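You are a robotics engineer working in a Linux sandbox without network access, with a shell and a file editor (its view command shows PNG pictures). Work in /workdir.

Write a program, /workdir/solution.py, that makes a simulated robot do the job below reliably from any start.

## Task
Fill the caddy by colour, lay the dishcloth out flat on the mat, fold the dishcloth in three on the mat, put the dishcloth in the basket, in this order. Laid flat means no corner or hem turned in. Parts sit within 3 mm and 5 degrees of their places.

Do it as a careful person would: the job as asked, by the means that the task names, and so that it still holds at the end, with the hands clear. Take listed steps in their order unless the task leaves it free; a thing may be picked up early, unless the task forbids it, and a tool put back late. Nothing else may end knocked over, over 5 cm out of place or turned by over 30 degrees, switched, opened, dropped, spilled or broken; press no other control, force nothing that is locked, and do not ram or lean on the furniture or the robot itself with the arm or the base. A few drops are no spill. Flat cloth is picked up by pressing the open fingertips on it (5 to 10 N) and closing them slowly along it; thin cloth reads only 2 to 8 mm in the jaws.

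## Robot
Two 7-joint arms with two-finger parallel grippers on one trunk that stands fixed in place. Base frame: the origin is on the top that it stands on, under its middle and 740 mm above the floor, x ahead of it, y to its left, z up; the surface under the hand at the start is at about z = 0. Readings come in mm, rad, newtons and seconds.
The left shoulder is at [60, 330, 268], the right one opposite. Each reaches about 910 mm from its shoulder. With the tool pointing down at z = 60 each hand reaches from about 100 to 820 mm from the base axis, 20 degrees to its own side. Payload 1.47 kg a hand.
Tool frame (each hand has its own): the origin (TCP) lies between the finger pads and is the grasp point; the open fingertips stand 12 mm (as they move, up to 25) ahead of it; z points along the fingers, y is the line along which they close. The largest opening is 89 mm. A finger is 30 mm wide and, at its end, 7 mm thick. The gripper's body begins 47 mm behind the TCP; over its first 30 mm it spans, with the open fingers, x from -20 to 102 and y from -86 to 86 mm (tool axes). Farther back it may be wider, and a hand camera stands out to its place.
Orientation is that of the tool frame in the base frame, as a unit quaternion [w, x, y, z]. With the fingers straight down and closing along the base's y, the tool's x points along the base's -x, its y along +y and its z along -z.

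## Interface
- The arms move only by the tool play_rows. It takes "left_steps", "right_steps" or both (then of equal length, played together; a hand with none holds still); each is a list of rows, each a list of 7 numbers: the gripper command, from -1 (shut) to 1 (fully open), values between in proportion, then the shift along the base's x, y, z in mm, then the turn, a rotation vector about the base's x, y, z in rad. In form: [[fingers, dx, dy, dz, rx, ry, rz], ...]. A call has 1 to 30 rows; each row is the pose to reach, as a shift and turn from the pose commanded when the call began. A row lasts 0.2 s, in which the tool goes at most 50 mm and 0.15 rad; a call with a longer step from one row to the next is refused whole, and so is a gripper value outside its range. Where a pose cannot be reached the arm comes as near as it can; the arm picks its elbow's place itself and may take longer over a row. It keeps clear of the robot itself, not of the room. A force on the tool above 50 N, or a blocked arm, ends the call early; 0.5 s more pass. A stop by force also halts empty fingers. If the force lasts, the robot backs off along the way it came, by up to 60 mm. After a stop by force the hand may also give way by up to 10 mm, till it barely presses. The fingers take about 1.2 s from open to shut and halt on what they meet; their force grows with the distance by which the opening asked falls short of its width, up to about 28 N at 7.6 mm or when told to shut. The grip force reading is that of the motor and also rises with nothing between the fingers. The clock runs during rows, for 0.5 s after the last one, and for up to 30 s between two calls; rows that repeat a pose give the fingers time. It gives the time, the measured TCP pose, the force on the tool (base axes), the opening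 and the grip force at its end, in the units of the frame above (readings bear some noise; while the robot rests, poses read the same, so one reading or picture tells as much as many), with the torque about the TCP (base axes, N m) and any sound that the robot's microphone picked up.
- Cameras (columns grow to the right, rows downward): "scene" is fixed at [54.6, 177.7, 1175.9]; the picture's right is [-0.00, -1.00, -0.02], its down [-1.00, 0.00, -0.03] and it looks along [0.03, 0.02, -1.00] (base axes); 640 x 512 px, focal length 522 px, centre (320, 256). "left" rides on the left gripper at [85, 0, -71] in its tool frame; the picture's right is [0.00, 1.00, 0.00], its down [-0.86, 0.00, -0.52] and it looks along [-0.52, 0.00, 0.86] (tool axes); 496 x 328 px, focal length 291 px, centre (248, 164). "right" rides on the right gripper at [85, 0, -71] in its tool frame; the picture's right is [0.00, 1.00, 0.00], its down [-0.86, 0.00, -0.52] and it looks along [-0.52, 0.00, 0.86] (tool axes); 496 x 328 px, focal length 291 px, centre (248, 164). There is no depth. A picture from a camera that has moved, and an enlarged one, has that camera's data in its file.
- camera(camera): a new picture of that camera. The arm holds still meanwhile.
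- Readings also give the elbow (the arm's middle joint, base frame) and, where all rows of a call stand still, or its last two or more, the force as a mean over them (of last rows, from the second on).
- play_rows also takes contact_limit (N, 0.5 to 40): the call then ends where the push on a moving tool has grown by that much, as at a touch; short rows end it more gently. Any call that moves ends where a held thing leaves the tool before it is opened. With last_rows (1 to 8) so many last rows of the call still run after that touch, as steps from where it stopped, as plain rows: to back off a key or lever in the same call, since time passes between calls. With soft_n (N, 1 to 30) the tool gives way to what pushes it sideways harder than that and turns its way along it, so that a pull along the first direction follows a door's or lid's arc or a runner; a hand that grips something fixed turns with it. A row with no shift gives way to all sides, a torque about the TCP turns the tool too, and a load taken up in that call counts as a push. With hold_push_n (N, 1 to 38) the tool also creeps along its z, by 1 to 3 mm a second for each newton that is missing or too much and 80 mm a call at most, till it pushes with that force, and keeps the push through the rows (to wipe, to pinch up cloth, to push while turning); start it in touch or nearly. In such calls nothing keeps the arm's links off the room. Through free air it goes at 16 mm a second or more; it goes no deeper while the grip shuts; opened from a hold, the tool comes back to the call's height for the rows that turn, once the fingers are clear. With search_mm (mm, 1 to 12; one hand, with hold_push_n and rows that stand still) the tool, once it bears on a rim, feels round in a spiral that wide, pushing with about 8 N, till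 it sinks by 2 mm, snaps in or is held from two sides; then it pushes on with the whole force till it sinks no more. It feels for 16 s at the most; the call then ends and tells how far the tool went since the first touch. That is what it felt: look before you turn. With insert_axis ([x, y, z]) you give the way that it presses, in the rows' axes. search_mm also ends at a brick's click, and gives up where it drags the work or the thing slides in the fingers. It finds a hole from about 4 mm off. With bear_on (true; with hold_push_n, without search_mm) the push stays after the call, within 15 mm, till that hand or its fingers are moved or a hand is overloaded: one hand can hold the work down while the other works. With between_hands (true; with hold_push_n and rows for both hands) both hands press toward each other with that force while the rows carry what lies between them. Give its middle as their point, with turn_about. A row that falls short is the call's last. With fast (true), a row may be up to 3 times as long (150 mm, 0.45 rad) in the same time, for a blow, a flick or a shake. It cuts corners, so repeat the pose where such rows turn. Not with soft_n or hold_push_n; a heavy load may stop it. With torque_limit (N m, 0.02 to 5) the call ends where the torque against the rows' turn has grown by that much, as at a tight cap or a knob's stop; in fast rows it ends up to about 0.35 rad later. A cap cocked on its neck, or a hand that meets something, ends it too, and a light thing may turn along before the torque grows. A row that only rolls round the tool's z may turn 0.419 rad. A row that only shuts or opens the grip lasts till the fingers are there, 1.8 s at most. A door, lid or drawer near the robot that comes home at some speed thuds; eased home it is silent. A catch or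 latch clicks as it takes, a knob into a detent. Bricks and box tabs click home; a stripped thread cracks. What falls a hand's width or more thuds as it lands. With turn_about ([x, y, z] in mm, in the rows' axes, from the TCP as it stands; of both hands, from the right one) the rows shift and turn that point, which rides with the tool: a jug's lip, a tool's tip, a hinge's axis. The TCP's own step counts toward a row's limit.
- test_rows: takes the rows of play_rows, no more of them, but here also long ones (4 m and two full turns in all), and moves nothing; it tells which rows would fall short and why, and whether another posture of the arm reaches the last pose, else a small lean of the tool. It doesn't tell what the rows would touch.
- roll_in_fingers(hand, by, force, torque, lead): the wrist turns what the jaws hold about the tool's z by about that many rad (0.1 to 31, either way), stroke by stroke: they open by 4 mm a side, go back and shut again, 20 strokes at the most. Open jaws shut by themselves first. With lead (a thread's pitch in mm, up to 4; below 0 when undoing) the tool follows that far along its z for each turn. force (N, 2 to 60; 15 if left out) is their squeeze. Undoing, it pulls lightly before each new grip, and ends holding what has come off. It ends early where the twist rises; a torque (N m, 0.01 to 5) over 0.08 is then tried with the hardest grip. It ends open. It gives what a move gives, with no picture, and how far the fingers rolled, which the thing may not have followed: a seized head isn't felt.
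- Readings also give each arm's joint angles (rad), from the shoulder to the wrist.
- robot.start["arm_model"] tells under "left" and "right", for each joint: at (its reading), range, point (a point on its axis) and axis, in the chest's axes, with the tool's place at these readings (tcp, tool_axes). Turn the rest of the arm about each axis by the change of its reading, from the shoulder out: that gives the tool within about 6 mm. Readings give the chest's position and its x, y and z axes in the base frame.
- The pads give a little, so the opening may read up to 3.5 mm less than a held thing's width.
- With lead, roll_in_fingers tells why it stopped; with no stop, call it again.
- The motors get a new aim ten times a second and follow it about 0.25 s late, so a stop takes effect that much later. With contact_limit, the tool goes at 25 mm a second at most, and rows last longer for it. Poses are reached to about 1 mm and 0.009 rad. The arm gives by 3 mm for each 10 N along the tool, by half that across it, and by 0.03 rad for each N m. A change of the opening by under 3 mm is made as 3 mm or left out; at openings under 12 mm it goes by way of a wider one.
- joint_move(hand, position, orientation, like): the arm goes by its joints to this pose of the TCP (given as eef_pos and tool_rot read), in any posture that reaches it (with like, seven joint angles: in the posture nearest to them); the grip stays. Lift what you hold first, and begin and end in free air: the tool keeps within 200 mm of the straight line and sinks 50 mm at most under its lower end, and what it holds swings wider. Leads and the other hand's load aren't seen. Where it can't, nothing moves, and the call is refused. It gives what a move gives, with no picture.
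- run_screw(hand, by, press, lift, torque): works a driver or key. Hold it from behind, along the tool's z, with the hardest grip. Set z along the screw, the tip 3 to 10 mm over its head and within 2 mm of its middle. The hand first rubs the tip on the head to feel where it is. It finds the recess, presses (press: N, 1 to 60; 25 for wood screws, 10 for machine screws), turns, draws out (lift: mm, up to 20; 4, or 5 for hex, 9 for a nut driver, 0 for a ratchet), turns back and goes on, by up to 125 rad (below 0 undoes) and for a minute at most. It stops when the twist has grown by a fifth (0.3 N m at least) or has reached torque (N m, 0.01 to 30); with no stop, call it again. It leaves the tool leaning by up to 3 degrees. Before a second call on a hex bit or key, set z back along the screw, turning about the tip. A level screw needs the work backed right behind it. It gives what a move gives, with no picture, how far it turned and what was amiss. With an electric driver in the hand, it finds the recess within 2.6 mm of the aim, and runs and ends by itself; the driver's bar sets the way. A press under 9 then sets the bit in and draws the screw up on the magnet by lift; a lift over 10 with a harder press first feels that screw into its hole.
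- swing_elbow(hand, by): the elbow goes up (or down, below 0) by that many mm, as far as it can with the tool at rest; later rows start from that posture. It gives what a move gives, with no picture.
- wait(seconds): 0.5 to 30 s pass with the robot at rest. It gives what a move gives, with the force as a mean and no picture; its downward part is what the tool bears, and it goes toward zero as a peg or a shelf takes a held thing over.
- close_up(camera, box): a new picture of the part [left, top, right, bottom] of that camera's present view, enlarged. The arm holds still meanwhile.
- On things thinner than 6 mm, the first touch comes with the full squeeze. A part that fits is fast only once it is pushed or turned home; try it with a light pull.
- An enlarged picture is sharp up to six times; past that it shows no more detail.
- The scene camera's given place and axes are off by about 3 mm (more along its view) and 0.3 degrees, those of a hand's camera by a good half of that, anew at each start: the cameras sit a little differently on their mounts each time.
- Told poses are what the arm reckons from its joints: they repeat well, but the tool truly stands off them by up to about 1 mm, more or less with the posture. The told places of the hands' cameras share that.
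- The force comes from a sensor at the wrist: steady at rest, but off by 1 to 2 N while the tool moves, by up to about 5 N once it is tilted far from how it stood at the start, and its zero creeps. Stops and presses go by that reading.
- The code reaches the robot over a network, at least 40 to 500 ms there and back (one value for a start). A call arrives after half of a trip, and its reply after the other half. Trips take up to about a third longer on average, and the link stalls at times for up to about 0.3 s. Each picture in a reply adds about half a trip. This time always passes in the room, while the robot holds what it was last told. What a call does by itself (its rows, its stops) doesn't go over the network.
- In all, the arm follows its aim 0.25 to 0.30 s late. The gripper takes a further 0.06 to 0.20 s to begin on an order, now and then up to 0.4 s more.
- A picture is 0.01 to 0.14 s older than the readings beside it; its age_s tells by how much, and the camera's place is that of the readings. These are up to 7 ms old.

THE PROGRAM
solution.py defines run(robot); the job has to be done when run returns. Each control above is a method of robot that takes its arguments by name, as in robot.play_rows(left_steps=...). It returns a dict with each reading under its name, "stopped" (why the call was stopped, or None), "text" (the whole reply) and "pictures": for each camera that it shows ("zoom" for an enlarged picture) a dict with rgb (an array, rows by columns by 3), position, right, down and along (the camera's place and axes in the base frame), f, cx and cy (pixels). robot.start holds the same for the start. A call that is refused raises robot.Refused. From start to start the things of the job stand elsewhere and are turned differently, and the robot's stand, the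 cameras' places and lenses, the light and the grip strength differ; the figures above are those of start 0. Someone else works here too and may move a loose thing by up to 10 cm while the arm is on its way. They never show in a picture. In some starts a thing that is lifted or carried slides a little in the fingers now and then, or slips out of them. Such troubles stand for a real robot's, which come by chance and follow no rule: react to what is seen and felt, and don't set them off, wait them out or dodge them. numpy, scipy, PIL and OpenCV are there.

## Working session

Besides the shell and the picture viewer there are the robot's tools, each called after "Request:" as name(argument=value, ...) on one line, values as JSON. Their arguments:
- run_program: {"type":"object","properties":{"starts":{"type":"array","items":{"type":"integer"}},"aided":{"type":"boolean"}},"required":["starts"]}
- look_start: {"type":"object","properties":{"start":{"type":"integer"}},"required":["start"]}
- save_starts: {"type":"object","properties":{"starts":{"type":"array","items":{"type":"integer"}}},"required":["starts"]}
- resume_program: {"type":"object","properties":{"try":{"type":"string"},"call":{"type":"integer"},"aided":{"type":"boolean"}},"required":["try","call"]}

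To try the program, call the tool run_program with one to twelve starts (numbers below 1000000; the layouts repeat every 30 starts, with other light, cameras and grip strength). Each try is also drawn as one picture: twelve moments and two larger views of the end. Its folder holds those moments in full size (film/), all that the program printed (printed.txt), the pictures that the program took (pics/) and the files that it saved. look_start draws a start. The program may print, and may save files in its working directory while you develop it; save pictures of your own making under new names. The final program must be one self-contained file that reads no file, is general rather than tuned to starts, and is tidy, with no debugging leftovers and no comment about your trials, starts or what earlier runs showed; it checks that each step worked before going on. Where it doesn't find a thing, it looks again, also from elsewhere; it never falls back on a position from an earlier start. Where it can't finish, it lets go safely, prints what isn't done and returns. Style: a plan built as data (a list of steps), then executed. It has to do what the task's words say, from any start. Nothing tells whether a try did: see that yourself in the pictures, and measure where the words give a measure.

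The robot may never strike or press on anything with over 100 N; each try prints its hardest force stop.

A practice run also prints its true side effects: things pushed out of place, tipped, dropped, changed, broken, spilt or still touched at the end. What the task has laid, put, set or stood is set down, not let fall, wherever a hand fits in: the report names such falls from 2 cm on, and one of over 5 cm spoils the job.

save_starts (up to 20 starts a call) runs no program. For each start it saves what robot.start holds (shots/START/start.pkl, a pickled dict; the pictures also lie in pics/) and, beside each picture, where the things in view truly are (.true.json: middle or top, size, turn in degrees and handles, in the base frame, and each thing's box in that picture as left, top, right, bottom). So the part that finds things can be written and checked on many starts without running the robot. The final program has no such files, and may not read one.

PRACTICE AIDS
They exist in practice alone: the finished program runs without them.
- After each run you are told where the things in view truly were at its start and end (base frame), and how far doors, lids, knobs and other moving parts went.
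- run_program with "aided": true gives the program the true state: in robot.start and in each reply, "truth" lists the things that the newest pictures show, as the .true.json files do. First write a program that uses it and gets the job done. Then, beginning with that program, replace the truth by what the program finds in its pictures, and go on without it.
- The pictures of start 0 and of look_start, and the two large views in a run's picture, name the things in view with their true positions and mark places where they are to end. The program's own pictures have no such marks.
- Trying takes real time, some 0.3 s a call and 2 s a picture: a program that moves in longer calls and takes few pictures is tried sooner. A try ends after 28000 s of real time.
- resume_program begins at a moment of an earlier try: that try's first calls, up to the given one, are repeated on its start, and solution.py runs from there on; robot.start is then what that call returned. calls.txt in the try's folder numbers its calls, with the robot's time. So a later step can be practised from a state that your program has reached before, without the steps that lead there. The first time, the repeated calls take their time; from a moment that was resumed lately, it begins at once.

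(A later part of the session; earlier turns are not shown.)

```bash
cd /workdir; cat src/b_vision.py
```

```text
# ---------------------------------------------------------------- seeing

# Colours are (log red/green, log green/blue), with each camera's cast taken out by the mat's green.
MAT_GREEN = np.array([-0.42, 0.26])
CADDY_WOOD = np.array([0.23, 0.47])
WICKER = np.array([0.22, 0.46])

FINGER_DEPTH = 100            # from a hand's camera to its fingers
TABLE_EDGE = 500
MAT_TOP = 3
CLOTH_LENGTH, CLOTH_WIDTH = 420, 300
TIN_RADIUS, TIN_HEIGHT = 20, 72
CADDY_SIZE, CADDY_TOP = (300, 88), 28
HOLE_RADIUS, HOLE_PITCH, HOLE_ROW, LABEL_ROW = 21, 58, -12, 28
BASKET_SIZE, BASKET_RIM, BASKET_FLOOR = (370, 210), 42, 8

Corner = collections.namedtuple('Corner', 'point outward angle')


def blurred(image, sigma):
    return cv2.GaussianBlur(np.asarray(image, np.float32), (0, 0), sigma)


def disc(radius):
    return cv2.getStructuringElement(cv2.MORPH_ELLIPSE, (2 * radius + 1,) * 2)


def grown(mask, radius):
    return cv2.dilate(mask.astype(np.uint8), disc(radius)) > 0


def shrunk(mask, radius):
    return cv2.erode(mask.astype(np.uint8), disc(radius)) > 0


def largest_part(mask, weight=None):
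    labels, count = ndi.label(mask)
    if not count:
        return mask
    return labels == 1 + np.argmax(ndi.sum(mask if weight is None else weight, labels, range(1, count + 1)))


def colours(picture):
    """Log brightness and the two colour ratios of each pixel."""
    logs = np.log(blurred(picture['rgb'], 0.7) + 4)
    return np.dstack([logs.mean(2), logs[..., 0] - logs[..., 1], logs[..., 1] - logs[..., 2]])


def colour_cast(picture):
    """The camera's cast, from a picture that shows a good part of the mat."""
    ratios = colours(picture)[..., 1:]
    green = ratios[..., 0] < np.percentile(ratios[..., 0], 3) + 0.12
    return np.median(ratios[green], axis=0) - MAT_GREEN


def project(picture, points):
    rays = np.asarray(points, float) - picture['position']
    scale = picture['f'] / np.maximum(rays @ picture['along'], 1e-6)
    return np.stack([picture['cx'] + scale * (rays @ picture['right']),
                     picture['cy'] + scale * (rays @ picture['down'])], -1)


def own_fingers(picture):
    """The near-black shapes that reach into a hand camera's picture from its lower edge."""
    brightness = blurred(picture['rgb'], 1.5).max(2)
    redness = colours(picture)[..., 1]
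    low = (np.arange(len(brightness))[:, None] - picture['cy']) / picture['f'] > 0.08
    dark = (brightness < 0.36 * np.percentile(brightness, 90)) & low & (redness > -0.2) & (redness < 0.5)
    labels = ndi.label(grown(shrunk(dark, 3), 3))[0]
    return grown(np.isin(labels, labels[-1][labels[-1] > 0]), 4)


def anchored(picture, tcp):
    """A hand camera's picture with its place shifted sideways so that the fingers stand evenly about the TCP."""
    low = slice(int(picture['cy'] + 0.14 * picture['f']), None)
    brightness = np.log(blurred(picture['rgb'], 0.8).max(2) + 10)
    edges = (abs(cv2.Sobel(brightness, -1, 1, 0)) * own_fingers(picture))[low]
    shifts = np.arange(-24, 25)
    match = np.array([(edges * np.roll(edges[:, ::-1], shift, 1)).sum() for shift in shifts])
    weights = np.maximum(match - 0.85 * match.max(), 1e-9)
    middle = (shifts @ weights / weights.sum() + edges.shape[1]) / 2 - picture['cx']
    position, right = np.array(picture['position']), np.array(picture['right'])
    return dict(picture, position=position + right * ((tcp - position) @ right - FINGER_DEPTH * middle / picture['f']))


def has_slid(before, after):
    """Whether the thing between the fingers has shifted; one of two bands of it may be hidden."""
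    x, y, f = int(before['cx']), int(before['cy']), before['f']
    def detail(picture, top, bottom, margin):
        grey = np.log(blurred(picture['rgb'], 1).mean(2) + 15)
        return (grey - blurred(grey, 6))[y + int(top * f) - margin:y + int(bottom * f) + margin,
                                         x - int(0.09 * f) - margin:x + int(0.09 * f) + margin]
    match = max((cv2.matchTemplate(detail(after, *band, 12), detail(before, *band, 0), cv2.TM_CCOEFF_NORMED)
                 for band in ((0.03, 0.2), (0.17, 0.45))), key=np.max)
    return match.max() < 0.5 or length(np.subtract(np.unravel_index(match.argmax(), match.shape), 12)) > 4


class Plan:
    """A picture redrawn as a plan of the level z, a cell a millimetre; rows run along x."""

    def __init__(self, picture, cast, middle, half_size, z):
        self.origin = np.round(np.asarray(middle, float) - half_size)
        self.xy = self.origin + np.indices(2 * np.broadcast_to(half_size, 2) + 1).transpose(1, 2, 0)
        pixels = project(picture, np.dstack([self.xy, np.full(self.xy.shape[:2], z)])).astype(np.float32) - 0.5
        redraw = lambda image: cv2.remap(image.astype(np.float32), pixels, None, cv2.INTER_LINEAR)
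        self.seen = redraw(~own_fingers(picture)) > 0.99
        self.colour = redraw(colours(picture) - np.r_[0, cast])

    def at(self, image, points):
        cells = np.moveaxis(np.asarray(points, float) - self.origin, -1, 0)
        if image.ndim == 3:
            return np.stack([ndi.map_coordinates(layer, cells, order=1) for layer in np.moveaxis(image, 2, 0)], -1)
        return ndi.map_coordinates(image.astype(np.float32), cells, order=1)

    def likeness(self, ratios, tolerance):
        return np.exp(-((self.colour[..., 1:] - ratios) ** 2).sum(2) / tolerance ** 2) * self.seen


def fit_shape(plan, likeness, shape, reach, angles):
    """Where a shape (weights over its own coordinates) fits best: middle, long axis and fit from 0 to 1."""
    coarse = blurred(likeness, 1)[::2, ::2]
    cells = np.indices((reach + 1,) * 2).transpose(1, 2, 0) * 2.0 - reach
    def fit(angle):
        weights = shape(cells @ unit(angle), cells @ unit(angle + 90)).astype(np.float32)
        scores = cv2.filter2D(coarse, -1, weights / weights[weights > 0].sum(), borderType=cv2.BORDER_CONSTANT)
        return float(scores.max()), angle, np.unravel_index(scores.argmax(), scores.shape)
    rough = max(map(fit, angles))[1]
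    score, angle, cell = max(map(fit, rough + np.arange(-3, 3.1, 0.5)))
    return plan.origin + 2 * np.array(cell), unit(angle), score


def circle(radius):
    """An outline, as 36 points and their outward directions."""
    outward = np.array([unit(angle) for angle in range(0, 360, 10)])
    return radius * outward, outward


def oblong(angle):
    """The outline of a tin that lies on its side."""
    axes = np.array([unit(angle), unit(angle + 90)])
    sides = [((u, side * TIN_RADIUS), (0, side)) for side in (-1, 1) for u in np.linspace(-30, 30, 12)]
    ends = [((side * TIN_HEIGHT / 2, v), (side, 0)) for side in (-1, 1) for v in np.linspace(-14, 14, 6)]
    return tuple(np.array(part) @ axes for part in zip(*sides, *ends))


def contrasts(plan, middles, outline, blur=2):
    """The contrasts across an outline that is laid round each of these middles, the weakest first."""
    points, outward = outline
    inner, outer = (plan.at(plan.colour, middles[:, None] + points + side * outward) for side in (-blur, blur))
    return np.sort(np.linalg.norm(inner - outer, axis=2), axis=1)


def centre_outline(plan, near, outline, within):
    """The middle, within so many mm of a point, round which an outline is clearest; roughly, then finely."""
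    for reach, pitch, blur, counted in ((within, 1.0, 2, slice(4, 26)), (3, 0.25, 1, slice(12, None))):
        steps = np.arange(-reach, reach + pitch / 2, pitch)
        middles = near + np.array(list(itertools.product(steps, steps)))
        near = middles[np.argmax(contrasts(plan, middles, outline, blur)[:, counted].mean(1))]
    return near


def find_slots(plan, row=None):
    """The caddy's holes, each as its middle and the place and colour of its label; plan at the caddy's top.

    A full caddy looks much the same when turned round, so the direction of its row is given once it is known.
    """
    def shape(along, across):
        board = (abs(along) < CADDY_SIZE[0] / 2) & (abs(across) < CADDY_SIZE[1] / 2)
        around = (abs(along) < CADDY_SIZE[0] / 2 + 10) & (abs(across) < CADDY_SIZE[1] / 2 + 10) & ~board
        from_hole = abs((along + HOLE_PITCH / 2) % HOLE_PITCH - HOLE_PITCH / 2)
        hole = np.hypot(from_hole, across - HOLE_ROW) < HOLE_RADIUS
        label = board & (from_hole < 23) & (abs(across - LABEL_ROW) < 13)
        return 1.0 * (board & ~hole & ~label) - around - label
    angles = range(0, 360, 5) if row is None else heading(row) + np.arange(-60, 61, 5)
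    middle, axis, fit = fit_shape(plan, plan.likeness(CADDY_WOOD, 0.16), shape, 176, angles)
    if fit < 0.25:
        return []
    slots = []
    for i in range(-2, 3):
        column = middle + i * HOLE_PITCH * axis
        margins = [[column + u * axis + (LABEL_ROW + side * v) * left_of(axis) for u in range(-14, 15, 2)]
                   for side in (-1, 1) for v in range(6, 13)]
        colour = max(np.median(plan.at(plan.colour, margins), axis=1), key=lambda c: length(c[1:] - CADDY_WOOD))
        slots.append((column + HOLE_ROW * left_of(axis), column + LABEL_ROW * left_of(axis), colour))
    return slots


def tin_likeness(plan, label_colour):
    """How much each cell has the colour of a label, in sun or shade, where a tin can be."""
    hue = label_colour[1:] * (length(label_colour[1:]) > 0.25)
    palest = np.clip(0.7 - 0.8 * (plan.colour[..., 0] - label_colour[0]), 0.55, 0.9)
    strength = np.clip(plan.colour[..., 1:] @ hue / (hue @ hue + 1e-6), palest, 2)
    like = plan.likeness(strength[..., None] * hue, 0.16 + 0.15 * strength * length(hue))
    free = np.min([np.linalg.norm(plan.xy - base, axis=2) for base in (*ARM_BASE.values(), (0, 0))], axis=0) > 65
    return like * free * (plan.xy[..., 0] < TABLE_EDGE + 8)


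def disc_mean(image, radius):
    weights = disc(radius).astype(np.float32)
    return cv2.filter2D(image.astype(np.float32), -1, weights / weights.sum())


def find_tin(plan, label_colour):
    """The middle of the lid that has this label's colour, or None; plan at the lids' level."""
    brightness = plan.colour[..., 0]
    like = tin_likeness(plan, label_colour) * np.exp(-((brightness - label_colour[0] - 0.1) / 1.2) ** 4)
    fit = disc_mean(like, 14) * np.exp(-disc_mean((brightness - blurred(brightness, 3)) ** 2, 14) / 0.08 ** 2)
    candidates = ((fit > 0.4) & shrunk(plan.seen, TIN_RADIUS))[::2, ::2]
    middles, fit = plan.xy[::2, ::2][candidates], fit[::2, ::2][candidates]
    scores = fit * np.minimum(contrasts(plan, middles, circle(TIN_RADIUS))[:, 4:13].mean(1), 0.3)
    find_tin.s=(scores.max(initial=0),len(scores) and scores[np.linalg.norm(middles-middles[np.argmax(scores)],axis=1)>25].max(initial=0)) #DEV
    if scores.max(initial=0) < 0.155:
        return None
    return centre_outline(plan, middles[np.argmax(scores)], circle(TIN_RADIUS), 3)


def find_fallen_tin(plan, label_colour, label):
    """The middle of a tin that lies on its side and the way to its lid, or None; plan at its axis."""
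    like = tin_likeness(plan, label_colour) * (plan.colour[..., 0] < label_colour[0] + 0.7)
    fit = disc_mean(like, 17)
    candidates = ((fit > 0.3) & shrunk(plan.seen, TIN_RADIUS) & (np.linalg.norm(plan.xy - label, axis=2) > 25))[::3, ::3]
    middles, fit = plan.xy[::3, ::3][candidates], fit[::3, ::3][candidates]
    angles = np.arange(0, 180, 10)
    scores = np.array([fit * contrasts(plan, middles, oblong(angle))[:, 5:18].mean(1) for angle in angles])
    find_fallen_tin.s=(scores.max(initial=0),) #DEV
    if scores.max(initial=0) < 0.1:
        return None
    turn, place = np.unravel_index(scores.argmax(), scores.shape)
    fits = [(centre_outline(plan, middles[place], oblong(angle), 4), angle) for angle in angles[turn] + np.arange(-6, 7, 3)]
    middle, angle = max(fits, key=lambda f: contrasts(plan, f[0][None], oblong(f[1]))[0, 4:26].mean())
    ends = plan.at(disc_mean(like, 5), [[middle + side * 29 * unit(angle) + v * unit(angle + 90) for v in (-8, 0, 8)]
                                        for side in (1, -1)]).mean(1)
    return middle, unit(angle + 180 * np.argmax(ends))


def find_basket(plan):
    """The basket's middle and long axis (pointing away from the robot), or None; plan at its rim."""
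    def shape(along, across):
        outside = np.maximum(abs(along) - BASKET_SIZE[0] / 2, abs(across) - BASKET_SIZE[1] / 2)
        return 1.0 * ((outside > -14) & (outside < 0)) - ((outside > 0) & (outside < 12))
    middle, axis, fit = fit_shape(plan, plan.likeness(WICKER, 0.25), shape, 232, range(-90, 90, 4))
    return (middle, axis) if fit > 0.2 else None


def find_mat(plan):
    """The mat's lowest and highest x and y, or None."""
    green = largest_part(grown(shrunk(plan.likeness(MAT_GREEN, 0.2) > 0.5, 2), 2) | cloth_mask(plan))
    green &= plan.colour[..., 1] < -0.25
    if green.sum() < 20000:
        return None
    return np.percentile(plan.xy[green], [0.1, 99.9], axis=0)


def find_table_edge(plan):
    """The x at which the table gives way to the darker floor; plan at the table's top."""
    bare = shrunk(plan.seen, 3) & ~grown(cloth_mask(plan), 25) & (abs(plan.xy[..., 0] - TABLE_EDGE) < 20)
    darkening = -np.gradient(plan.colour[..., 0], axis=0) * bare
    return plan.origin[0] + np.argmax(darkening.sum(1))


def cloth_mask(plan):
    """The red and white cloth, told from the mat by its redness and from wood by its lack of yellow."""
    red, yellow = plan.colour[..., 1], blurred(plan.colour[..., 2], 1)
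    on_table = (plan.xy[..., 0] < TABLE_EDGE - 4) & (np.linalg.norm(plan.xy - ARM_BASE['left'], axis=2) > 72)
    not_green = plan.seen & on_table & (red > -0.2)
    like = not_green & (yellow < 0.125 + 0.13 * np.clip(red, 0, 1.2)) & (yellow > -0.12)
    checks = like & (red > 0.2)
    like |= not_green & grown(like, 2) & grown(red < -0.3, 3)
    like = shrunk(grown(like, 1), 1) & grown(shrunk(checks, 2), 28)
    labels, count = ndi.label(grown(shrunk(like, 1), 1))
    if not count:
        return labels > 0
    sizes = np.minimum(*(ndi.sum(part, labels, range(1, count + 1)) for part in (checks, red < 0.45)))
    return ndi.binary_fill_holes(labels == 1 + np.argmax(sizes)) & (sizes.max() > 300)


class Sheet:
    """The cloth as seen in a plan."""

    def __init__(self, plan):
        self.plan, self.mask = plan, cloth_mask(plan)
        self.points = plan.xy[self.mask]
        self.on_table = self.points[self.points[:, 0] < TABLE_EDGE - 20]
        self.area = len(self.points) / (CLOTH_LENGTH * CLOTH_WIDTH)

    def tips(self):
        """The corners of the outline, as far as it lies on the table; each is judged by the cloth within 45 mm."""
        if not len(self.on_table):
            return []
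        tips = []
        for point in cv2.approxPolyDP(cv2.convexHull(self.on_table.astype(np.int32)), 7, True)[:, 0].astype(float):
            near = self.points[np.linalg.norm(self.points - point, axis=1) < 45]
            tips.append(Corner(point, unit(heading(point - near.mean(0))), 360 * len(near) / (math.pi * 45 ** 2)))
        return tips

    def tip_near(self, point, outward):
        """The tip of the cloth that stands out in a direction, in the neighbourhood of a point."""
        beyond = np.maximum(np.linalg.norm(self.on_table - point, axis=1) - 15, 0)
        return self.on_table[np.argmax(self.on_table @ outward - 0.4 * beyond)]

    def weave_offset(self, point, direction):
        """By how many degrees the checks near a point are turned from a direction, from -45 to 45."""
        near = shrunk(self.mask, 4) & (np.linalg.norm(self.plan.xy - point, axis=2) < 75)
        along_x, along_y = np.gradient(blurred(self.plan.colour[..., 1], 1.5))
        slope = (along_x + 1j * along_y)[near]
        weave = math.degrees(np.angle((slope ** 4 / np.maximum(abs(slope), 1e-9) ** 2).sum())) / 4
        return (weave - heading(direction) + 45) % 90 - 45

    def edge_point(self, near, inward):
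        """Where a line that runs inward through a point first meets the cloth."""
        line = near + np.arange(-25.0, 40)[:, None] * inward
        return line[np.argmax(self.plan.at(self.mask, line) > 0.5)]

    def spreading_corners(self, tried):
        """A right and a left corner to hang the cloth by, or None; the middles of the last spans are given.

        Best are the ends of a long hem that faces away. A short span leaves an end turned over,
        which only the longest span shakes out.
        """
        def cost(pair):
            span = pair[1].point - pair[0].point
            beyond = ((self.points - pair[0].point) @ left_of(span) < 0).mean()
            covered = abs(self.weave_offset(pair[0].point + span / 2 + left_of(span) / 20, span))
            least, most = sorted(abs(self.weave_offset(corner.point, span)) for corner in pair)
            blunt = sum(max(0, corner.angle - 110) for corner in pair)
            size = max((400 - length(span)) / 4, 0, (length(span) - 440) / 4)
            return 90 * beyond + covered + least + 0.3 * most + blunt + size + abs(heading(span) - 90) / 4
        def can_be_held(right, left):
            span = left.point - right.point
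            return (length(span) > 190 and -10 < heading(span) < 145 and can_pinch('right', right.point)
                    and (can_pinch('left', left.point) or right.point[0] > 250 and heading(span) > 80))
        width = lambda pair: length(pair[1].point - pair[0].point)
        repeats = lambda pair: sum(length((pair[0].point + pair[1].point) / 2 - middle) < 60 for middle in tried)
        pairs = [pair for pair in itertools.permutations([tip for tip in self.tips() if tip.angle < 145], 2) if can_be_held(*pair)]
        self.costs = [(round(cost(p)), p[0].point, p[1].point) for p in sorted(pairs, key=cost)] #DEV
        if not pairs:
            return None
        best = min(pairs, key=cost)
        if width(best) < (CLOTH_LENGTH - 35 if repeats(best) else CLOTH_WIDTH + 5):
            best = max(pairs, key=width)
        return best if repeats(best) < 4 else None

    def direction(self):
        return (cv2.minAreaRect(self.points.astype(np.float32))[2] + 45) % 90 - 45

    def corners(self):
        """Near right, far right, far left, near left."""
        return [self.points[np.argmax(self.points @ unit(self.direction() + diagonal))] for diagonal in (-135, -45, 45, 135)]

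    def bluntness(self):
        """The cloth's area within 20 mm of the bluntest corner's tip; a square corner has 400 square mm."""
        depths = [self.points @ unit(self.direction() + diagonal) for diagonal in (-135, -45, 45, 135)]
        return max((depth > depth.max() - 20).sum() for depth in depths)

    def extents(self):
        """The cloth's size from near to far, and from side to side, each at several places."""
        u, v = self.points @ unit(self.direction()), self.points @ unit(self.direction() + 90)
        def across(a, b):
            return np.array([np.ptp(a[abs(b - level) < 2]) for level in np.linspace(b.min() + 30, b.max() - 30, 11)])
        return across(u, v), across(v, u)

    def share_within(self, middle, axis, size):
        offsets = (self.points - middle) @ np.array([axis, left_of(axis)]).T
        return (abs(offsets) < np.divide(size, 2)).all(1).sum() / max(len(offsets), 1)

    def matches(self, plan):
        """Whether another plan shows the cloth in the same place."""
        differs = (cloth_mask(plan) != (self.plan.at(self.mask, plan.xy) > 0.5)) & plan.seen
        return shrunk(differs, 7).sum() < 300
```

```bash
cd /workdir; cat src/c_tins.py
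```

```text
# ---------------------------------------------------------------- the job

class Setback(Exception):
    """A step did not go as planned and has to be begun anew."""


class Job:
    """The arms, and what has been seen so far."""

    def __init__(self, robot):
        self.arms = Arms(robot)
        self.cast = {}
        self.row = None
        self.mat = None
        self.sheet = None
        self.spans_tried = []
        self.overhang = OVERHANG

    def survey(self, hand, xy, yaw, height=540):
        """A picture from straight above xy; it has to show a part of the mat."""
        self.arms.go(hand, view_pose(xy, height, yaw), opening=OPEN)
        picture = self.arms.picture(hand)
        self.cast[hand] = colour_cast(picture)
        return picture

    def close_look(self, hand, middle, half_size, z):
        picture = anchored(self.arms.picture(hand), self.arms.frame(hand)[0])
        return Plan(picture, self.cast[hand], middle, half_size, z)


# ---------------------------------------------------------------- the caddy

TIN_VIEWS = [((280, -160), -270), ((340, -90), -255), ((240, -90), -275), ((320, -220), -245)]
RIGHT_ASIDE = pose((400, -480), 350, -60)
LID_EDGE = TIN_HEIGHT - 1.5
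TIN_GRIP = 27                 # fingertips above the foot of a held tin
TIN_OPENING = 62
OVER_TINS = 120
LOOK_FROM = 90                # fingertips above what is looked at closely


class Tin:
    """A tin, standing or lying along an axis, and the hole that has its colour."""

    def __init__(self, hole, label, colour, place, axis):
        self.hole, self.label, self.colour, self.place, self.axis = hole, label, colour, place, axis

    def is_home(self):
        return self.axis is None and length(self.place - self.hole) < 10


def survey_caddy(job):
    job.arms.go('right', RIGHT_ASIDE)
    for xy, yaw in TIN_VIEWS:
        picture = job.survey('left', xy, yaw)
        tops, lids, lying = (Plan(picture, job.cast['left'], (260, -130), (260, 290), z) for z in (CADDY_TOP, TIN_HEIGHT, TIN_RADIUS))
        tins = []
        for hole, label, colour in find_slots(tops, job.row):
            place = find_tin(lids, colour)
            found = find_fallen_tin(lying, colour, label) if place is None else (place, None)
            tins += [Tin(hole, label, colour, *found)] if found else []
        if len(tins) == 5:
            job.row = unit(heading(tins[-1].hole - tins[0].hole))
            return tins
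    raise Setback('the caddy and its five tins are not all in sight')


def hover(arms, xy, z, yaw):
    arms.go('left', pose((max(xy[0], 130), xy[1]), z, yaw), opening=TIN_OPENING)


def holds_tin(arms):
    return abs(arms.gap('left') - 2 * TIN_RADIUS + 1) < 4


def lower_and_let_go(arms, place, lowest):
    """Lowers the left hand until what it holds bears on something, opens it and lifts it clear."""
    arms.go('left', np.r_[place, lowest, arms.pose('left')[3:]], contact_limit=4)
    arms.jaws(['left'], [TIN_OPENING - 6])
    arms.go('left', arms.raised('left', max(20, OVER_TINS - arms.pose('left')[2])))


def stand_up(job, tin, others):
    """Takes a lying tin by its sides and stands it on the mat."""
    arms = job.arms
    yaw = heading(tin.axis) + 180
    yaw += best_yaw('left', [(tin.place, yaw)], -180, 360)
    hover(arms, tin.place - 25 * tin.axis, TIN_HEIGHT + LOOK_FROM, yaw)
    found = find_fallen_tin(job.close_look('left', tin.place, 110, TIN_RADIUS), tin.colour, tin.label)
    if not found:
        raise Setback('a lying tin is no longer where it was')
    grip, yaw = found[0] + 12 * found[1], heading(found[1]) + 180
    yaw += best_yaw('left', [(grip, yaw)], arms.yaw['left'], 360)
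    arms.go('left', pose(grip, 130, yaw), pose(grip, 90, yaw))
    arms.go('left', pose(grip, -3, yaw), contact_limit=4)
    arms.go('left', arms.raised('left', 4))
    arms.jaws(['left'], [0])
    spots = [job.mat[0] + [x, 60] for x in (240, 170, 310)]
    spot = max(spots, key=lambda spot: min(130, *(length(spot - other) for other in others)))
    side = heading(spot - ARM_BASE['left']) - 270
    if not holds_tin(arms) or arms.go('left', arms.raised('left', 85), pose(spot, 90, side), pose(spot, 75, side, -82 * unit(side))):
        arms.jaws(['left'], [TIN_OPENING])
        arms.go('left', pose(arms.pose('left')[:2], 160, arms.yaw['left']))
        raise Setback('a lying tin was not held')
    lower_and_let_go(arms, spot, 30)
    arms.go('left', pose(spot, 200, side))
    tin.place, tin.axis = spot + 22 * unit(side), None


def grip_yaw(tin, others):
    """A yaw at which the fingers come down clear of the other tins."""
    def room(yaw):
        fingers = [tin + side * 42 * unit(yaw + 90) for side in (-1, 1)]
        return min([length(finger - other) for finger in fingers for other in others] + [44])
    return max((-180, -205, -155, -230, -130, -270), key=room)


def grip_tin(job, tin, others):
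    """Closes the left hand on a standing tin; returns where its middle is, ahead of the fingers."""
    arms = job.arms
    for _ in range(5):
        yaw = grip_yaw(tin.place, others)
        hover(arms, tin.place, TIN_HEIGHT + LOOK_FROM, yaw)
        expected, tin.place = tin.place, find_tin(job.close_look('left', tin.place, 130, LID_EDGE), tin.colour)
        if tin.place is None:
            raise Setback('a tin is no longer where it was')
        if length(tin.place - expected) > 15:
            continue
        arms.go('left', pose(tin.place, TIN_HEIGHT + 20, yaw))
        again = find_tin(job.close_look('left', tin.place, 130, LID_EDGE), tin.colour)
        if again is not None and length(again - tin.place) > 6:
            tin.place = again
            continue
        blocked = arms.go('left', pose(tin.place, TIN_GRIP, yaw), contact_limit=4)
        if blocked and arms.pose('left')[2] < CADDY_TOP + 5:
            blocked = arms.go('left', arms.raised('left', 4))
        if not blocked:
            arms.jaws(['left'], [0])
            if holds_tin(arms):
                return (tin.place - arms.pose('left')[:2]) @ unit(yaw)
            arms.jaws(['left'], [TIN_OPENING])
        arms.go('left', arms.raised('left', OVER_TINS - arms.pose('left')[2]))
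    raise Setback('a tin could not be gripped')


def tin_route(start, goal, yaw, others):
    """Poses, from the present one on, that lead a held tin just over the caddy's top and round the others."""
    corners = way_round(start[:2], goal, others, 57)
    z = start[2] + (CADDY_TOP + 8 if corners else TIN_HEIGHT + 20)
    route = [start, pose(start[:2], z, start[3])]
    for corner in corners or [goal]:
        legs = math.ceil(length(corner - route[-1][:2]) / 80)
        route += list(np.linspace(route[-1], pose(corner, z, yaw), legs + 1)[1:])
    return route


def take_tin_back(arms, route):
    """Goes back along a route, a little higher, and stands the held tin where it was."""
    arms.go('left', arms.raised('left', 10), *(p + [0, 0, 10, 0, 0, 0] for p in route[:0:-1]), step=20)
    lower_and_let_go(arms, route[0][:2], route[0][2] - 4)


def put_tin_home(job, tin, others):
    arms = job.arms
    yaw = heading(job.row) - 180
    hover(arms, tin.hole, CADDY_TOP + LOOK_FROM + 20, yaw)
    plan = job.close_look('left', tin.hole, 50, CADDY_TOP)
    hole = centre_outline(plan, tin.hole, circle(HOLE_RADIUS), 12)
    if contrasts(plan, hole[None], circle(HOLE_RADIUS))[0, 4:13].mean() < 0.25:
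        raise Setback('the caddy is no longer where it was')
    aim = hole - grip_tin(job, tin, others) * unit(yaw)
    route, gripped = tin_route(arms.pose('left'), aim, yaw, others), arms.picture('left')
    for i, station in enumerate(route[1:], 1):
        stopped = arms.go('left', station, contact_limit=4)
        if not holds_tin(arms):
            arms.jaws(['left'], [TIN_OPENING])
            arms.go('left', arms.raised('left', 90))
            raise Setback('a tin slipped out of the fingers')
        if stopped or i + 1 < len(route) and has_slid(gripped, arms.picture('left')):
            take_tin_back(arms, route[:i])
            raise Setback('a tin slid in the fingers')
    is_high = lambda: arms.pose('left')[2] > route[0][2] + CADDY_TOP - 8
    for _ in range(2):
        if is_high():
            arms.go('left', pose(aim, route[0][2] - 4, yaw), contact_limit=4)
    if is_high() and holds_tin(arms) and not has_slid(gripped, arms.picture('left')):
        arms.jaws(['left'], [0, 0], hold_push_n=8, search_mm=5)
        DEV(job,'searched',hole) #DEV
        if is_high():
            take_tin_back(arms, route)
            raise Setback('a tin did not go into its hole')
    arms.jaws(['left'], [46, TIN_OPENING - 6])
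    arms.go('left', arms.raised('left', OVER_TINS - arms.pose('left')[2]))
    tin.place = hole


def fill_caddy(job):
    tins = survey_caddy(job)
    others = lambda tin: [other.place for other in tins if other is not tin]
    for tin in tins:
        if tin.axis is not None:
            stand_up(job, tin, others(tin))
    for tin in tins:
        if not tin.is_home():
            put_tin_home(job, tin, others(tin))


def caddy_is_full(job):
    return all(tin.is_home() for tin in survey_caddy(job))
```

```bash
cd /workdir; cat src/d_cloth.py
```

```text
# ---------------------------------------------------------------- the dishcloth

MAT_VIEWS = [((320, 180), -90), ((340, 140), -110), ((300, 220), -75)]
BASKET_VIEWS = [(230, 590), (300, 540), (200, 650)]
LEFT_ASIDE = pose((380, 560), 220, -140)
EDGE_VIEW = pose((520, -110), 260, -270, (0, 10))
SPREAD_YAW = {'left': -270, 'right': -90}
PINCH_FORCE = 7
RIDGE_OPENING = 54
RIDGE_FLOP = 16               # how far a ridge that is let go falls over
BARE_HEM = 18                 # of the lowest layer, left uncovered by the fold
OVERHANG = 28                 # of the folded cloth beyond the table's edge
GRIP_ASIDE = 13               # from the folded cloth's middle toward its loose lowest corner
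AHEAD = np.array([1.0, 0])


def survey_mat(job):
    """The cloth as it lies on the mat; the mat's own place is noted on the way."""
    job.arms.go('left', LEFT_ASIDE)
    job.arms.centre_elbow('left')
    for xy, yaw in MAT_VIEWS:
        picture = job.survey('right', xy, yaw)
        plan = Plan(picture, job.cast['right'], (300, 180), (280, 380), MAT_TOP + 2)
        if job.mat is None:
            job.mat = find_mat(plan)
        if job.mat is not None:
            job.sheet = Sheet(plan)
            return job.sheet
    raise Setback('the mat is not in sight')


def survey_basket(job):
    """The basket's middle and long axis, and the cloth in or beside it."""
    for xy in BASKET_VIEWS:
        picture = job.survey('left', xy, 0, 520)
        job.arms.centre_elbow('left')
        found = find_basket(Plan(picture, job.cast['left'], (230, 590), (330, 260), BASKET_RIM))
        if found:
            return *found, Sheet(Plan(picture, job.cast['left'], found[0] - [0, 100], (260, 300), BASKET_FLOOR + 5))
    raise Setback('the basket is not in sight')


def holds_cloth(arms, hand):
    return arms.opening[hand] == 0 and 0.7 < arms.gap(hand) < 14


def carry(arms, ways, step=30):
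    if arms.move(ways, step=step) or not all(holds_cloth(arms, hand) for hand in ways):
        raise Setback('the cloth slipped out of the fingers or the way was blocked')


def let_go(arms, hands, opening=30):
    arms.jaws(hands, [opening / 2, opening])
    arms.move({hand: [arms.raised(hand, 80)] for hand in hands})


def pinch(arms, poses, opening):
    """Presses the open fingertips on the cloth at these poses, closes them along it and lifts it a little."""
    hands = list(poses)
    arms.move({hand: [p + [0, 0, 55, 0, 0, 0]] for hand, p in poses.items()}, opening=opening)
    arms.move({hand: [p + [0, 0, 8, 0, 0, 0]] for hand, p in poses.items()}, contact_limit=4)
    if all(arms.pose(hand)[2] < p[2] + 20 for hand, p in poses.items()):
        arms.jaws(hands, [opening] * 4, hold_push_n=PINCH_FORCE)
        arms.jaws(hands, np.linspace(opening, 0, 8)[1:], hold_push_n=PINCH_FORCE)
        arms.move({hand: [arms.raised(hand, 18)] for hand in hands}, rest=3)


def pinch_corner(job, hand, corner, yaw, turn=0, floor=MAT_TOP, outside=8, by_weave=True):
    """Pinches a corner after a close look at it, at about this yaw.

    The jaws close along the corner's own direction, or across the hem that is turned from it by 45 degrees.
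    """
    arms, (point, outward, _) = job.arms, corner
    depth = 46 - outside
    for _ in range(5):
        closing = unit(heading(outward) + turn)
        yaw = heading(closing) + 90 + best_yaw(hand, [(point, heading(closing) + 90)], yaw)
        arms.go(hand, pose(point - 25 * outward, 150, yaw), opening=depth + outside)
        sheet = Sheet(job.close_look(hand, point, 130, floor + 2))
        if not len(sheet.on_table):
            break
        expected, point = point, sheet.tip_near(point, outward)
        log('corner', expected, point) #DEV
        if not can_pinch(hand, point, 15):
            break
        if length(point - expected) > 50:
            continue
        edge = point
        if turn:
            offset = sheet.weave_offset(point, closing) if by_weave else 0
            closing, yaw = unit(heading(closing) + offset), yaw + offset
            edge = sheet.edge_point(point + 13 * np.sign(turn) * left_of(closing), -closing)
        pinch(arms, {hand: pose(edge - (depth - outside) / 2 * closing, floor + 3, yaw)}, depth + outside)
        if holds_cloth(arms, hand):
            return
        say('missed', hand, arms.gap(hand), arms.pose(hand)) #DEV
        let_go(arms, [hand])
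        depth, outside = depth + 9, outside - 6
    raise Setback('a corner of the cloth could not be pinched')


def take_out(job):
    """Draws the cloth out of the basket by a corner and along the mat."""
    arms = job.arms
    middle, axis, sheet = survey_basket(job)
    if sheet.area < 0.05:
        raise Setback('the cloth is not in sight')
    if sheet.share_within(middle, axis, BASKET_SIZE) > 0.97:
        outward = unit(heading(axis) - 45)
        corner = Corner(sheet.points[np.argmax(sheet.points @ outward)], outward, 90)
        pinch_corner(job, 'left', corner, heading(axis), -45, BASKET_FLOOR, 4, by_weave=False)
    else:
        corner = min(free_corners(sheet, 'left'), key=lambda corner: corner.point[1] + corner.angle)
        pinch_corner(job, 'left', corner, -40)
    start, goal = arms.pose('left'), job.mat[0] + [97, 6]
    way = unit(heading(goal - start[:2]))
    carry(arms, {'left': [pose(start[:2], 115, start[3]), pose(0.58 * start[:2] + 0.42 * goal, 100, start[3] / 2 - 40),
                          pose(goal - 60 * way, 45, -80), pose(goal, 8, -80)]}, 35)
    let_go(arms, ['left'])


def free_corners(sheet, hand):
    corners = [tip for tip in sheet.tips() if can_pinch(hand, tip.point)]
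    if not corners:
        raise Setback('no corner of the cloth is within reach')
    return corners


def trail(job, hand):
    """Lifts the cloth by the point that a hand holds and lays it out along the mat."""
    arms, ((_, right), (far, left)) = job.arms, job.mat
    if hand == 'left':
        first, last = pose((far - 70, left + 50), 480, -180), pose((far - 130, right + 10), 15, -180)
    else:
        arms.go('left', LEFT_ASIDE)
        first, last = pose((far - 70, right + 40), 420, -135), pose((far - 120, left - 190), 15, -135)
    arms.go(hand, pose(arms.pose(hand)[:2], max(arms.pose(hand)[2], 200), arms.yaw[hand]), first,
            np.r_[0.8 * last[:2] + 0.2 * first[:2], 70, last[3:]], last, step=35)
    let_go(arms, [hand], 50)


def grip_corners(job, right, left):
    """Takes two corners; the right hand draws the cloth outward first where the left one lies too near its arm."""
    arms = job.arms
    is_square = lambda corner: 80 < corner.angle < 130
    turned = heading(left.point - right.point) - 90
    pinch_corner(job, 'right', right, SPREAD_YAW['right'] + turned, 45 * is_square(right))
    if not can_pinch('left', left.point):
        goal, span = np.array([job.mat[1][0] + 80, job.mat[0][1]]), length(left.point - right.point)
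        carry(arms, {'right': [arms.raised('right', 40), pose(goal, 60, heading(left.point - goal) - 180)]}, 25)
        way = heading(left.point - goal) - 8
        left = left._replace(point=goal + min(span + 50, 400) * unit(way), outward=unit(way - 45))
    pinch_corner(job, 'left', left, SPREAD_YAW['left'] + turned, -45 * is_square(left))


def smooth_corner(arms, hand):
    """Strokes the corner below a hand toward the robot, just above the mat; the pinch leaves it standing up."""
    here = arms.pose(hand)
    lean = within_reach(hand, pose(here[:2] - 50 * AHEAD, MAT_TOP, here[3]))[4:]
    at = lambda x, z: pose(here[:2] + x * AHEAD, z, here[3], lean)
    arms.go(hand, at(12, 25), opening=0, pause=3)
    arms.go(hand, at(12, 0), step=4, contact_limit=2)
    z = arms.pose(hand)[2] + 4.5
    arms.go(hand, at(12, z), at(-50, z), step=8)
    arms.go(hand, at(-50, z + 20), at(0, 110))


def spread(job):
    """Hangs the cloth between both hands beyond the table's edge and draws it back on to the mat."""
    arms = job.arms
    edge, middle = job.mat[1][0], job.mat[:, 1].mean() + 10

    def through(span, *stations):
        carry(arms, {hand: [pose((edge + x, middle + side * span / 2), z, SPREAD_YAW[hand]) for x, z in stations]
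                     for hand, side in (('left', 1), ('right', -1))})

    span = length(arms.pose('left')[:2] - arms.pose('right')[:2]) - 10
    carry(arms, {hand: [arms.raised(hand, 60)] for hand in HANDS})
    through(span, (-20, 330))
    arms.go('right', arms.pose('right') - [0, 520 - span, 0, 0, 0, 0], step=5, contact_limit=2)
    span = arms.pose('left')[1] - arms.pose('right')[1] - 8
    log('span', span) #DEV
    through(span, (70, 320), (70, 150), (0, 60), (-140, 45), (-273, 24))
    let_go(arms, HANDS, 60)
    if abs(span + 35 - CLOTH_LENGTH) < 25:
        for hand in HANDS:
            smooth_corner(arms, hand)


def lay_flat(job):
    """One move toward a flat cloth, chosen by how it lies."""
    sheet, job.sheet = job.sheet or survey_mat(job), None
    if sheet.area < 0.08 or sheet.points[:, 1].max() > job.mat[1][1] + 45:
        job.arms.go('right', RIGHT_ASIDE)
        return take_out(job)
    pair = sheet.spreading_corners(job.spans_tried[-5:])
    log('pairs', sheet.costs[:3]) #DEV
    if pair:
        job.spans_tried.append((pair[0].point + pair[1].point) / 2)
        grip_corners(job, *pair)
        return spread(job)
    middle = sheet.points.mean(0)
    job.arms.go('right', RIGHT_ASIDE)
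    pinch_corner(job, 'left', max(free_corners(sheet, 'left'), key=lambda c: length(c.point - middle) - c.angle), -180)
    trail(job, 'left')


def lies_on_mat(job, sheet):
    return sheet.share_within(job.mat.mean(0), AHEAD, job.mat[1] - job.mat[0] + 10) > 0.98


def cloth_is_flat(job):
    sheet = job.sheet or survey_mat(job)
    if sheet.area < 0.95:
        return False
    widths, lengths = sheet.extents()
    return (widths.min() > 0.93 * CLOTH_WIDTH and lengths.min() > 0.94 * CLOTH_LENGTH and sheet.bluntness() < 780
            and lies_on_mat(job, sheet))


def fold(job):
    """Pinches a ridge two thirds along the cloth and lays it on the right end; the last third trails on top."""
    arms, sheet, job.sheet = job.arms, job.sheet, None
    job.overhang = OVERHANG
    near_right, far_right, far_left, near_left = sheet.corners()
    along = unit(heading(near_left + far_left - near_right - far_right))
    out, yaw = -left_of(along), heading(along) - 270
    hems, grips = {}, {}
    for hand, right, left, inward, inside in (('left', far_right, far_left, -out, 22), ('right', near_right, near_left, out, 36)):
        hems[hand] = sheet.edge_point(right + inside * inward, along)
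        ridge = (hems[hand] + 2 * sheet.edge_point(left + inside * inward, -along) + BARE_HEM * along) / 3
        grips[hand] = sheet.edge_point(ridge - inside * inward, inward) + inside * inward
    arms.go('right', pose(grips['right'] - 120 * along, 200, yaw), opening=RIDGE_OPENING)
    arms.move({hand: [pose(grip, 150, yaw)] for hand, grip in grips.items()}, opening=RIDGE_OPENING)
    if not sheet.matches(job.close_look('left', grips['left'], 200, MAT_TOP + 2)):
        raise Setback('the cloth is no longer where it was')
    for wider in (0, 6, 12):
        empty = {hand: pose(grip, MAT_TOP + 3, yaw) for hand, grip in grips.items() if not holds_cloth(arms, hand)}
        if empty:
            pinch(arms, empty, RIDGE_OPENING + wider)
            if wider: say('ridge', wider, arms.gap('left'), arms.gap('right')) #DEV
    if all(holds_cloth(arms, hand) for hand in HANDS):
        line_up = lambda hand, by: grips[hand] + ((hems[hand] - grips[hand]) @ along + by) * along
        arms.move({hand: [pose(grips[hand] - 60 * along, 60, yaw), pose(line_up(hand, 118), 60, yaw)] for hand in HANDS}, step=15)
        for hand in HANDS:
            sheet = Sheet(job.close_look(hand, hems[hand], 90, MAT_TOP + 1))
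            log('hem', hand, (sheet.edge_point(line_up(hand, 19), along) - hems[hand]) @ along) #DEV
            hems[hand] = sheet.edge_point(line_up(hand, 19), along)
        arms.move({hand: [pose(line_up(hand, BARE_HEM + RIDGE_FLOP), 14, yaw)] for hand in HANDS}, step=15)
    let_go(arms, HANDS)
    arms.go('right', pose(grips['right'] - 400 * along + 100 * out, 250, -150))


def is_third(sheet, tolerance):
    """Whether the cloth lies as an oblong of its whole width and a third of its length; one end may overhang."""
    if not 0.26 < sheet.area < 0.41:
        return False
    widths, thirds = sheet.extents()
    unseen = 2 * OVERHANG if sheet.points[:, 0].max() > TABLE_EDGE - 8 else 0
    return (-unseen - 24 < np.median(widths) - CLOTH_WIDTH < 24
            and abs(3 * thirds / CLOTH_LENGTH - 1.03).max() < tolerance)


def cloth_is_folded(job):
    return is_third(job.sheet or survey_mat(job), 0.16)


def far_end(sheet):
    """The middle of the folded cloth's far end, reckoned from the near one, and the way that it faces."""
    out = unit(sheet.direction())
    return sheet.edge_point(sheet.points.mean(0) - CLOTH_WIDTH / 2 * out, out) + (CLOTH_WIDTH + 5) * out, out


def slide(job, by):
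    """Presses on the lowest layer's bare hem and draws the folded cloth toward the table's edge."""
    arms, sheet, job.sheet = job.arms, job.sheet, None
    out, stroke, corner = unit(sheet.direction()), min(by + 14, 90), sheet.corners()[1]
    yaw, left = heading(out) - 180, left_of(out)
    hem = sheet.edge_point(corner - max(40, corner[0] + stroke - job.mat[1][0] - 5) * out, left)
    arms.go('right', pose(hem, 150, yaw), opening=50)
    plan = job.close_look('right', hem, 150, MAT_TOP + 1)
    if not sheet.matches(plan):
        raise Setback('the cloth is no longer where it was')
    hem = Sheet(plan).edge_point(hem, left)
    arms.go('right', pose(hem - 6 * left, 50, yaw, -3 * left), opening=0, rest=3)
    arms.go('right', pose(hem - 6 * left, MAT_TOP + 7, yaw, -3 * left), pose(hem + 8 * left, MAT_TOP + 5, yaw, -3 * left),
            contact_limit=4)
    arms.jaws(['right'], [0] * 4, hold_push_n=PINCH_FORCE)
    arms.go('right', arms.pose('right') + [stroke, -0.45 * stroke, 0, 0, 0, 0], step=6, pause=6, hold_push_n=PINCH_FORCE)
    arms.picture('right') #DEV
    arms.go('right', arms.raised('right', 80))


def slide_to_edge(job):
    for enough in (8, 11, 14, 17, 20):
        missing = TABLE_EDGE + job.overhang - far_end(job.sheet)[0][0]
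        log('missing', missing) #DEV
        if missing < enough:
            return
        slide(job, missing)
        if not cloth_is_folded(job):
            raise Setback('the fold came apart')
    raise Setback('the folded cloth does not come to the edge of the table')


def scoop(job):
    """Takes the overhanging end by its faces: one finger goes under it and lifts it, the other closes on it."""
    arms, sheet, job.sheet = job.arms, job.sheet, None
    end, out = far_end(sheet)
    end, yaw = end - GRIP_ASIDE * left_of(out), heading(out) - 90
    arms.go('left', pose((450, 350), 250, -90), pose(end - 30 * out, 150, yaw), opening=OPEN)
    plan = job.close_look('left', end, 150, 0)
    if not sheet.matches(plan):
        raise Setback('the cloth is no longer where it was')
    edge = end + (find_table_edge(plan) - end[0] + 15 * abs(out[1])) / out[0] * out
    log('edge', edge, end, heading(out)) #DEV

    def lower_finger_at(beyond, z, opening=OPEN, lean=42):
        inward, up = opening / 2 * unit(lean) + OPEN_SHORTER * (opening / OPEN) ** 2 * unit(lean - 90)
        return pose(edge + (beyond - inward) * out, z + up, yaw, -lean * out)

    arms.go('left', lower_finger_at(30, 60), lower_finger_at(30, 20))
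    under = ((28, -30), (18, -45), (4, -45), (4, 8), (-3, 11))
    if not arms.go('left', *(lower_finger_at(*at) for at in under), contact_limit=5):
        arms.go('left', lower_finger_at(-6, 11, 0, 38), step=4, shutting=True, rest=4)
    arms.picture('left'); say('scooped', arms.gap('left'), end, round(heading(out))) #DEV
    if holds_cloth(arms, 'left'):
        carry(arms, {'left': [lower_finger_at(-15, 45, 0, 25), lower_finger_at(-85, 90, 0, 0)]}, 15)
        left_behind = Sheet(Plan(arms.picture('right'), job.cast['right'], edge - [10, 0], (22, 110), 0))
        show('lifted', log) #DEV
        if not left_behind.area:
            return carry(arms, {'left': [lower_finger_at(-170, 350, 0, 0)]}, 25)
        arms.go('left', lower_finger_at(-15, 45, 0, 25), lower_finger_at(-6, 11, 0, 38), step=15)
    arms.jaws(['left'], [20])
    arms.go('left', lower_finger_at(30, 15, 20, 30), lower_finger_at(40, 100, 20, 20), step=15)
    job.overhang += 8
    raise Setback('the end of the folded cloth was not caught whole')


def put_in_basket(job):
    """Lifts the folded cloth by one end and lays it down along the basket's floor."""
    arms = job.arms
    slide_to_edge(job)
    arms.go('right', EDGE_VIEW)
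    middle, axis, _ = survey_basket(job)
    scoop(job)

    def along_basket(*stations, aside=5):
        return [pose(middle + x * axis - aside * left_of(axis), z, heading(axis) - 90, -lean * axis) for x, z, lean in stations]

    carry(arms, {'left': [pose(ARM_BASE['left'] + 330 * AHEAD, 350, arms.yaw['left'])]})
    if arms.swing('left', *along_basket((-150, 350, 0))):
        raise Setback('the way to the basket was blocked')
    log('swung', arms.readings['left_joint angles']) #DEV
    arms.picture('left'); show('over %s'%arms.pose('left')[:2],log) #DEV
    carry(arms, {'left': along_basket((-168, 310, 0), (-165, 265, 0), aside=0) + along_basket((40, 120, 0))
                         + along_basket((104, 50, 0), (106, 30, 0), aside=24)}, 15)
    arms.picture('left'); show('taut',log) #DEV
    arms.go('left', *along_basket((108, 22, 32)), step=6, contact_limit=6)
    arms.picture('left'); show('laid',log) #DEV
    arms.jaws(['left'], [20, 20])
    arms.go('left', *along_basket((135, 45, 32), (160, 90, 25), (160, 200, 0)), step=20)


def cloth_is_in_basket(job):
    middle, axis, sheet = survey_basket(job)
    return is_third(sheet, 0.22) and sheet.share_within(middle, axis, np.subtract(BASKET_SIZE, 10)) > 0.99
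```

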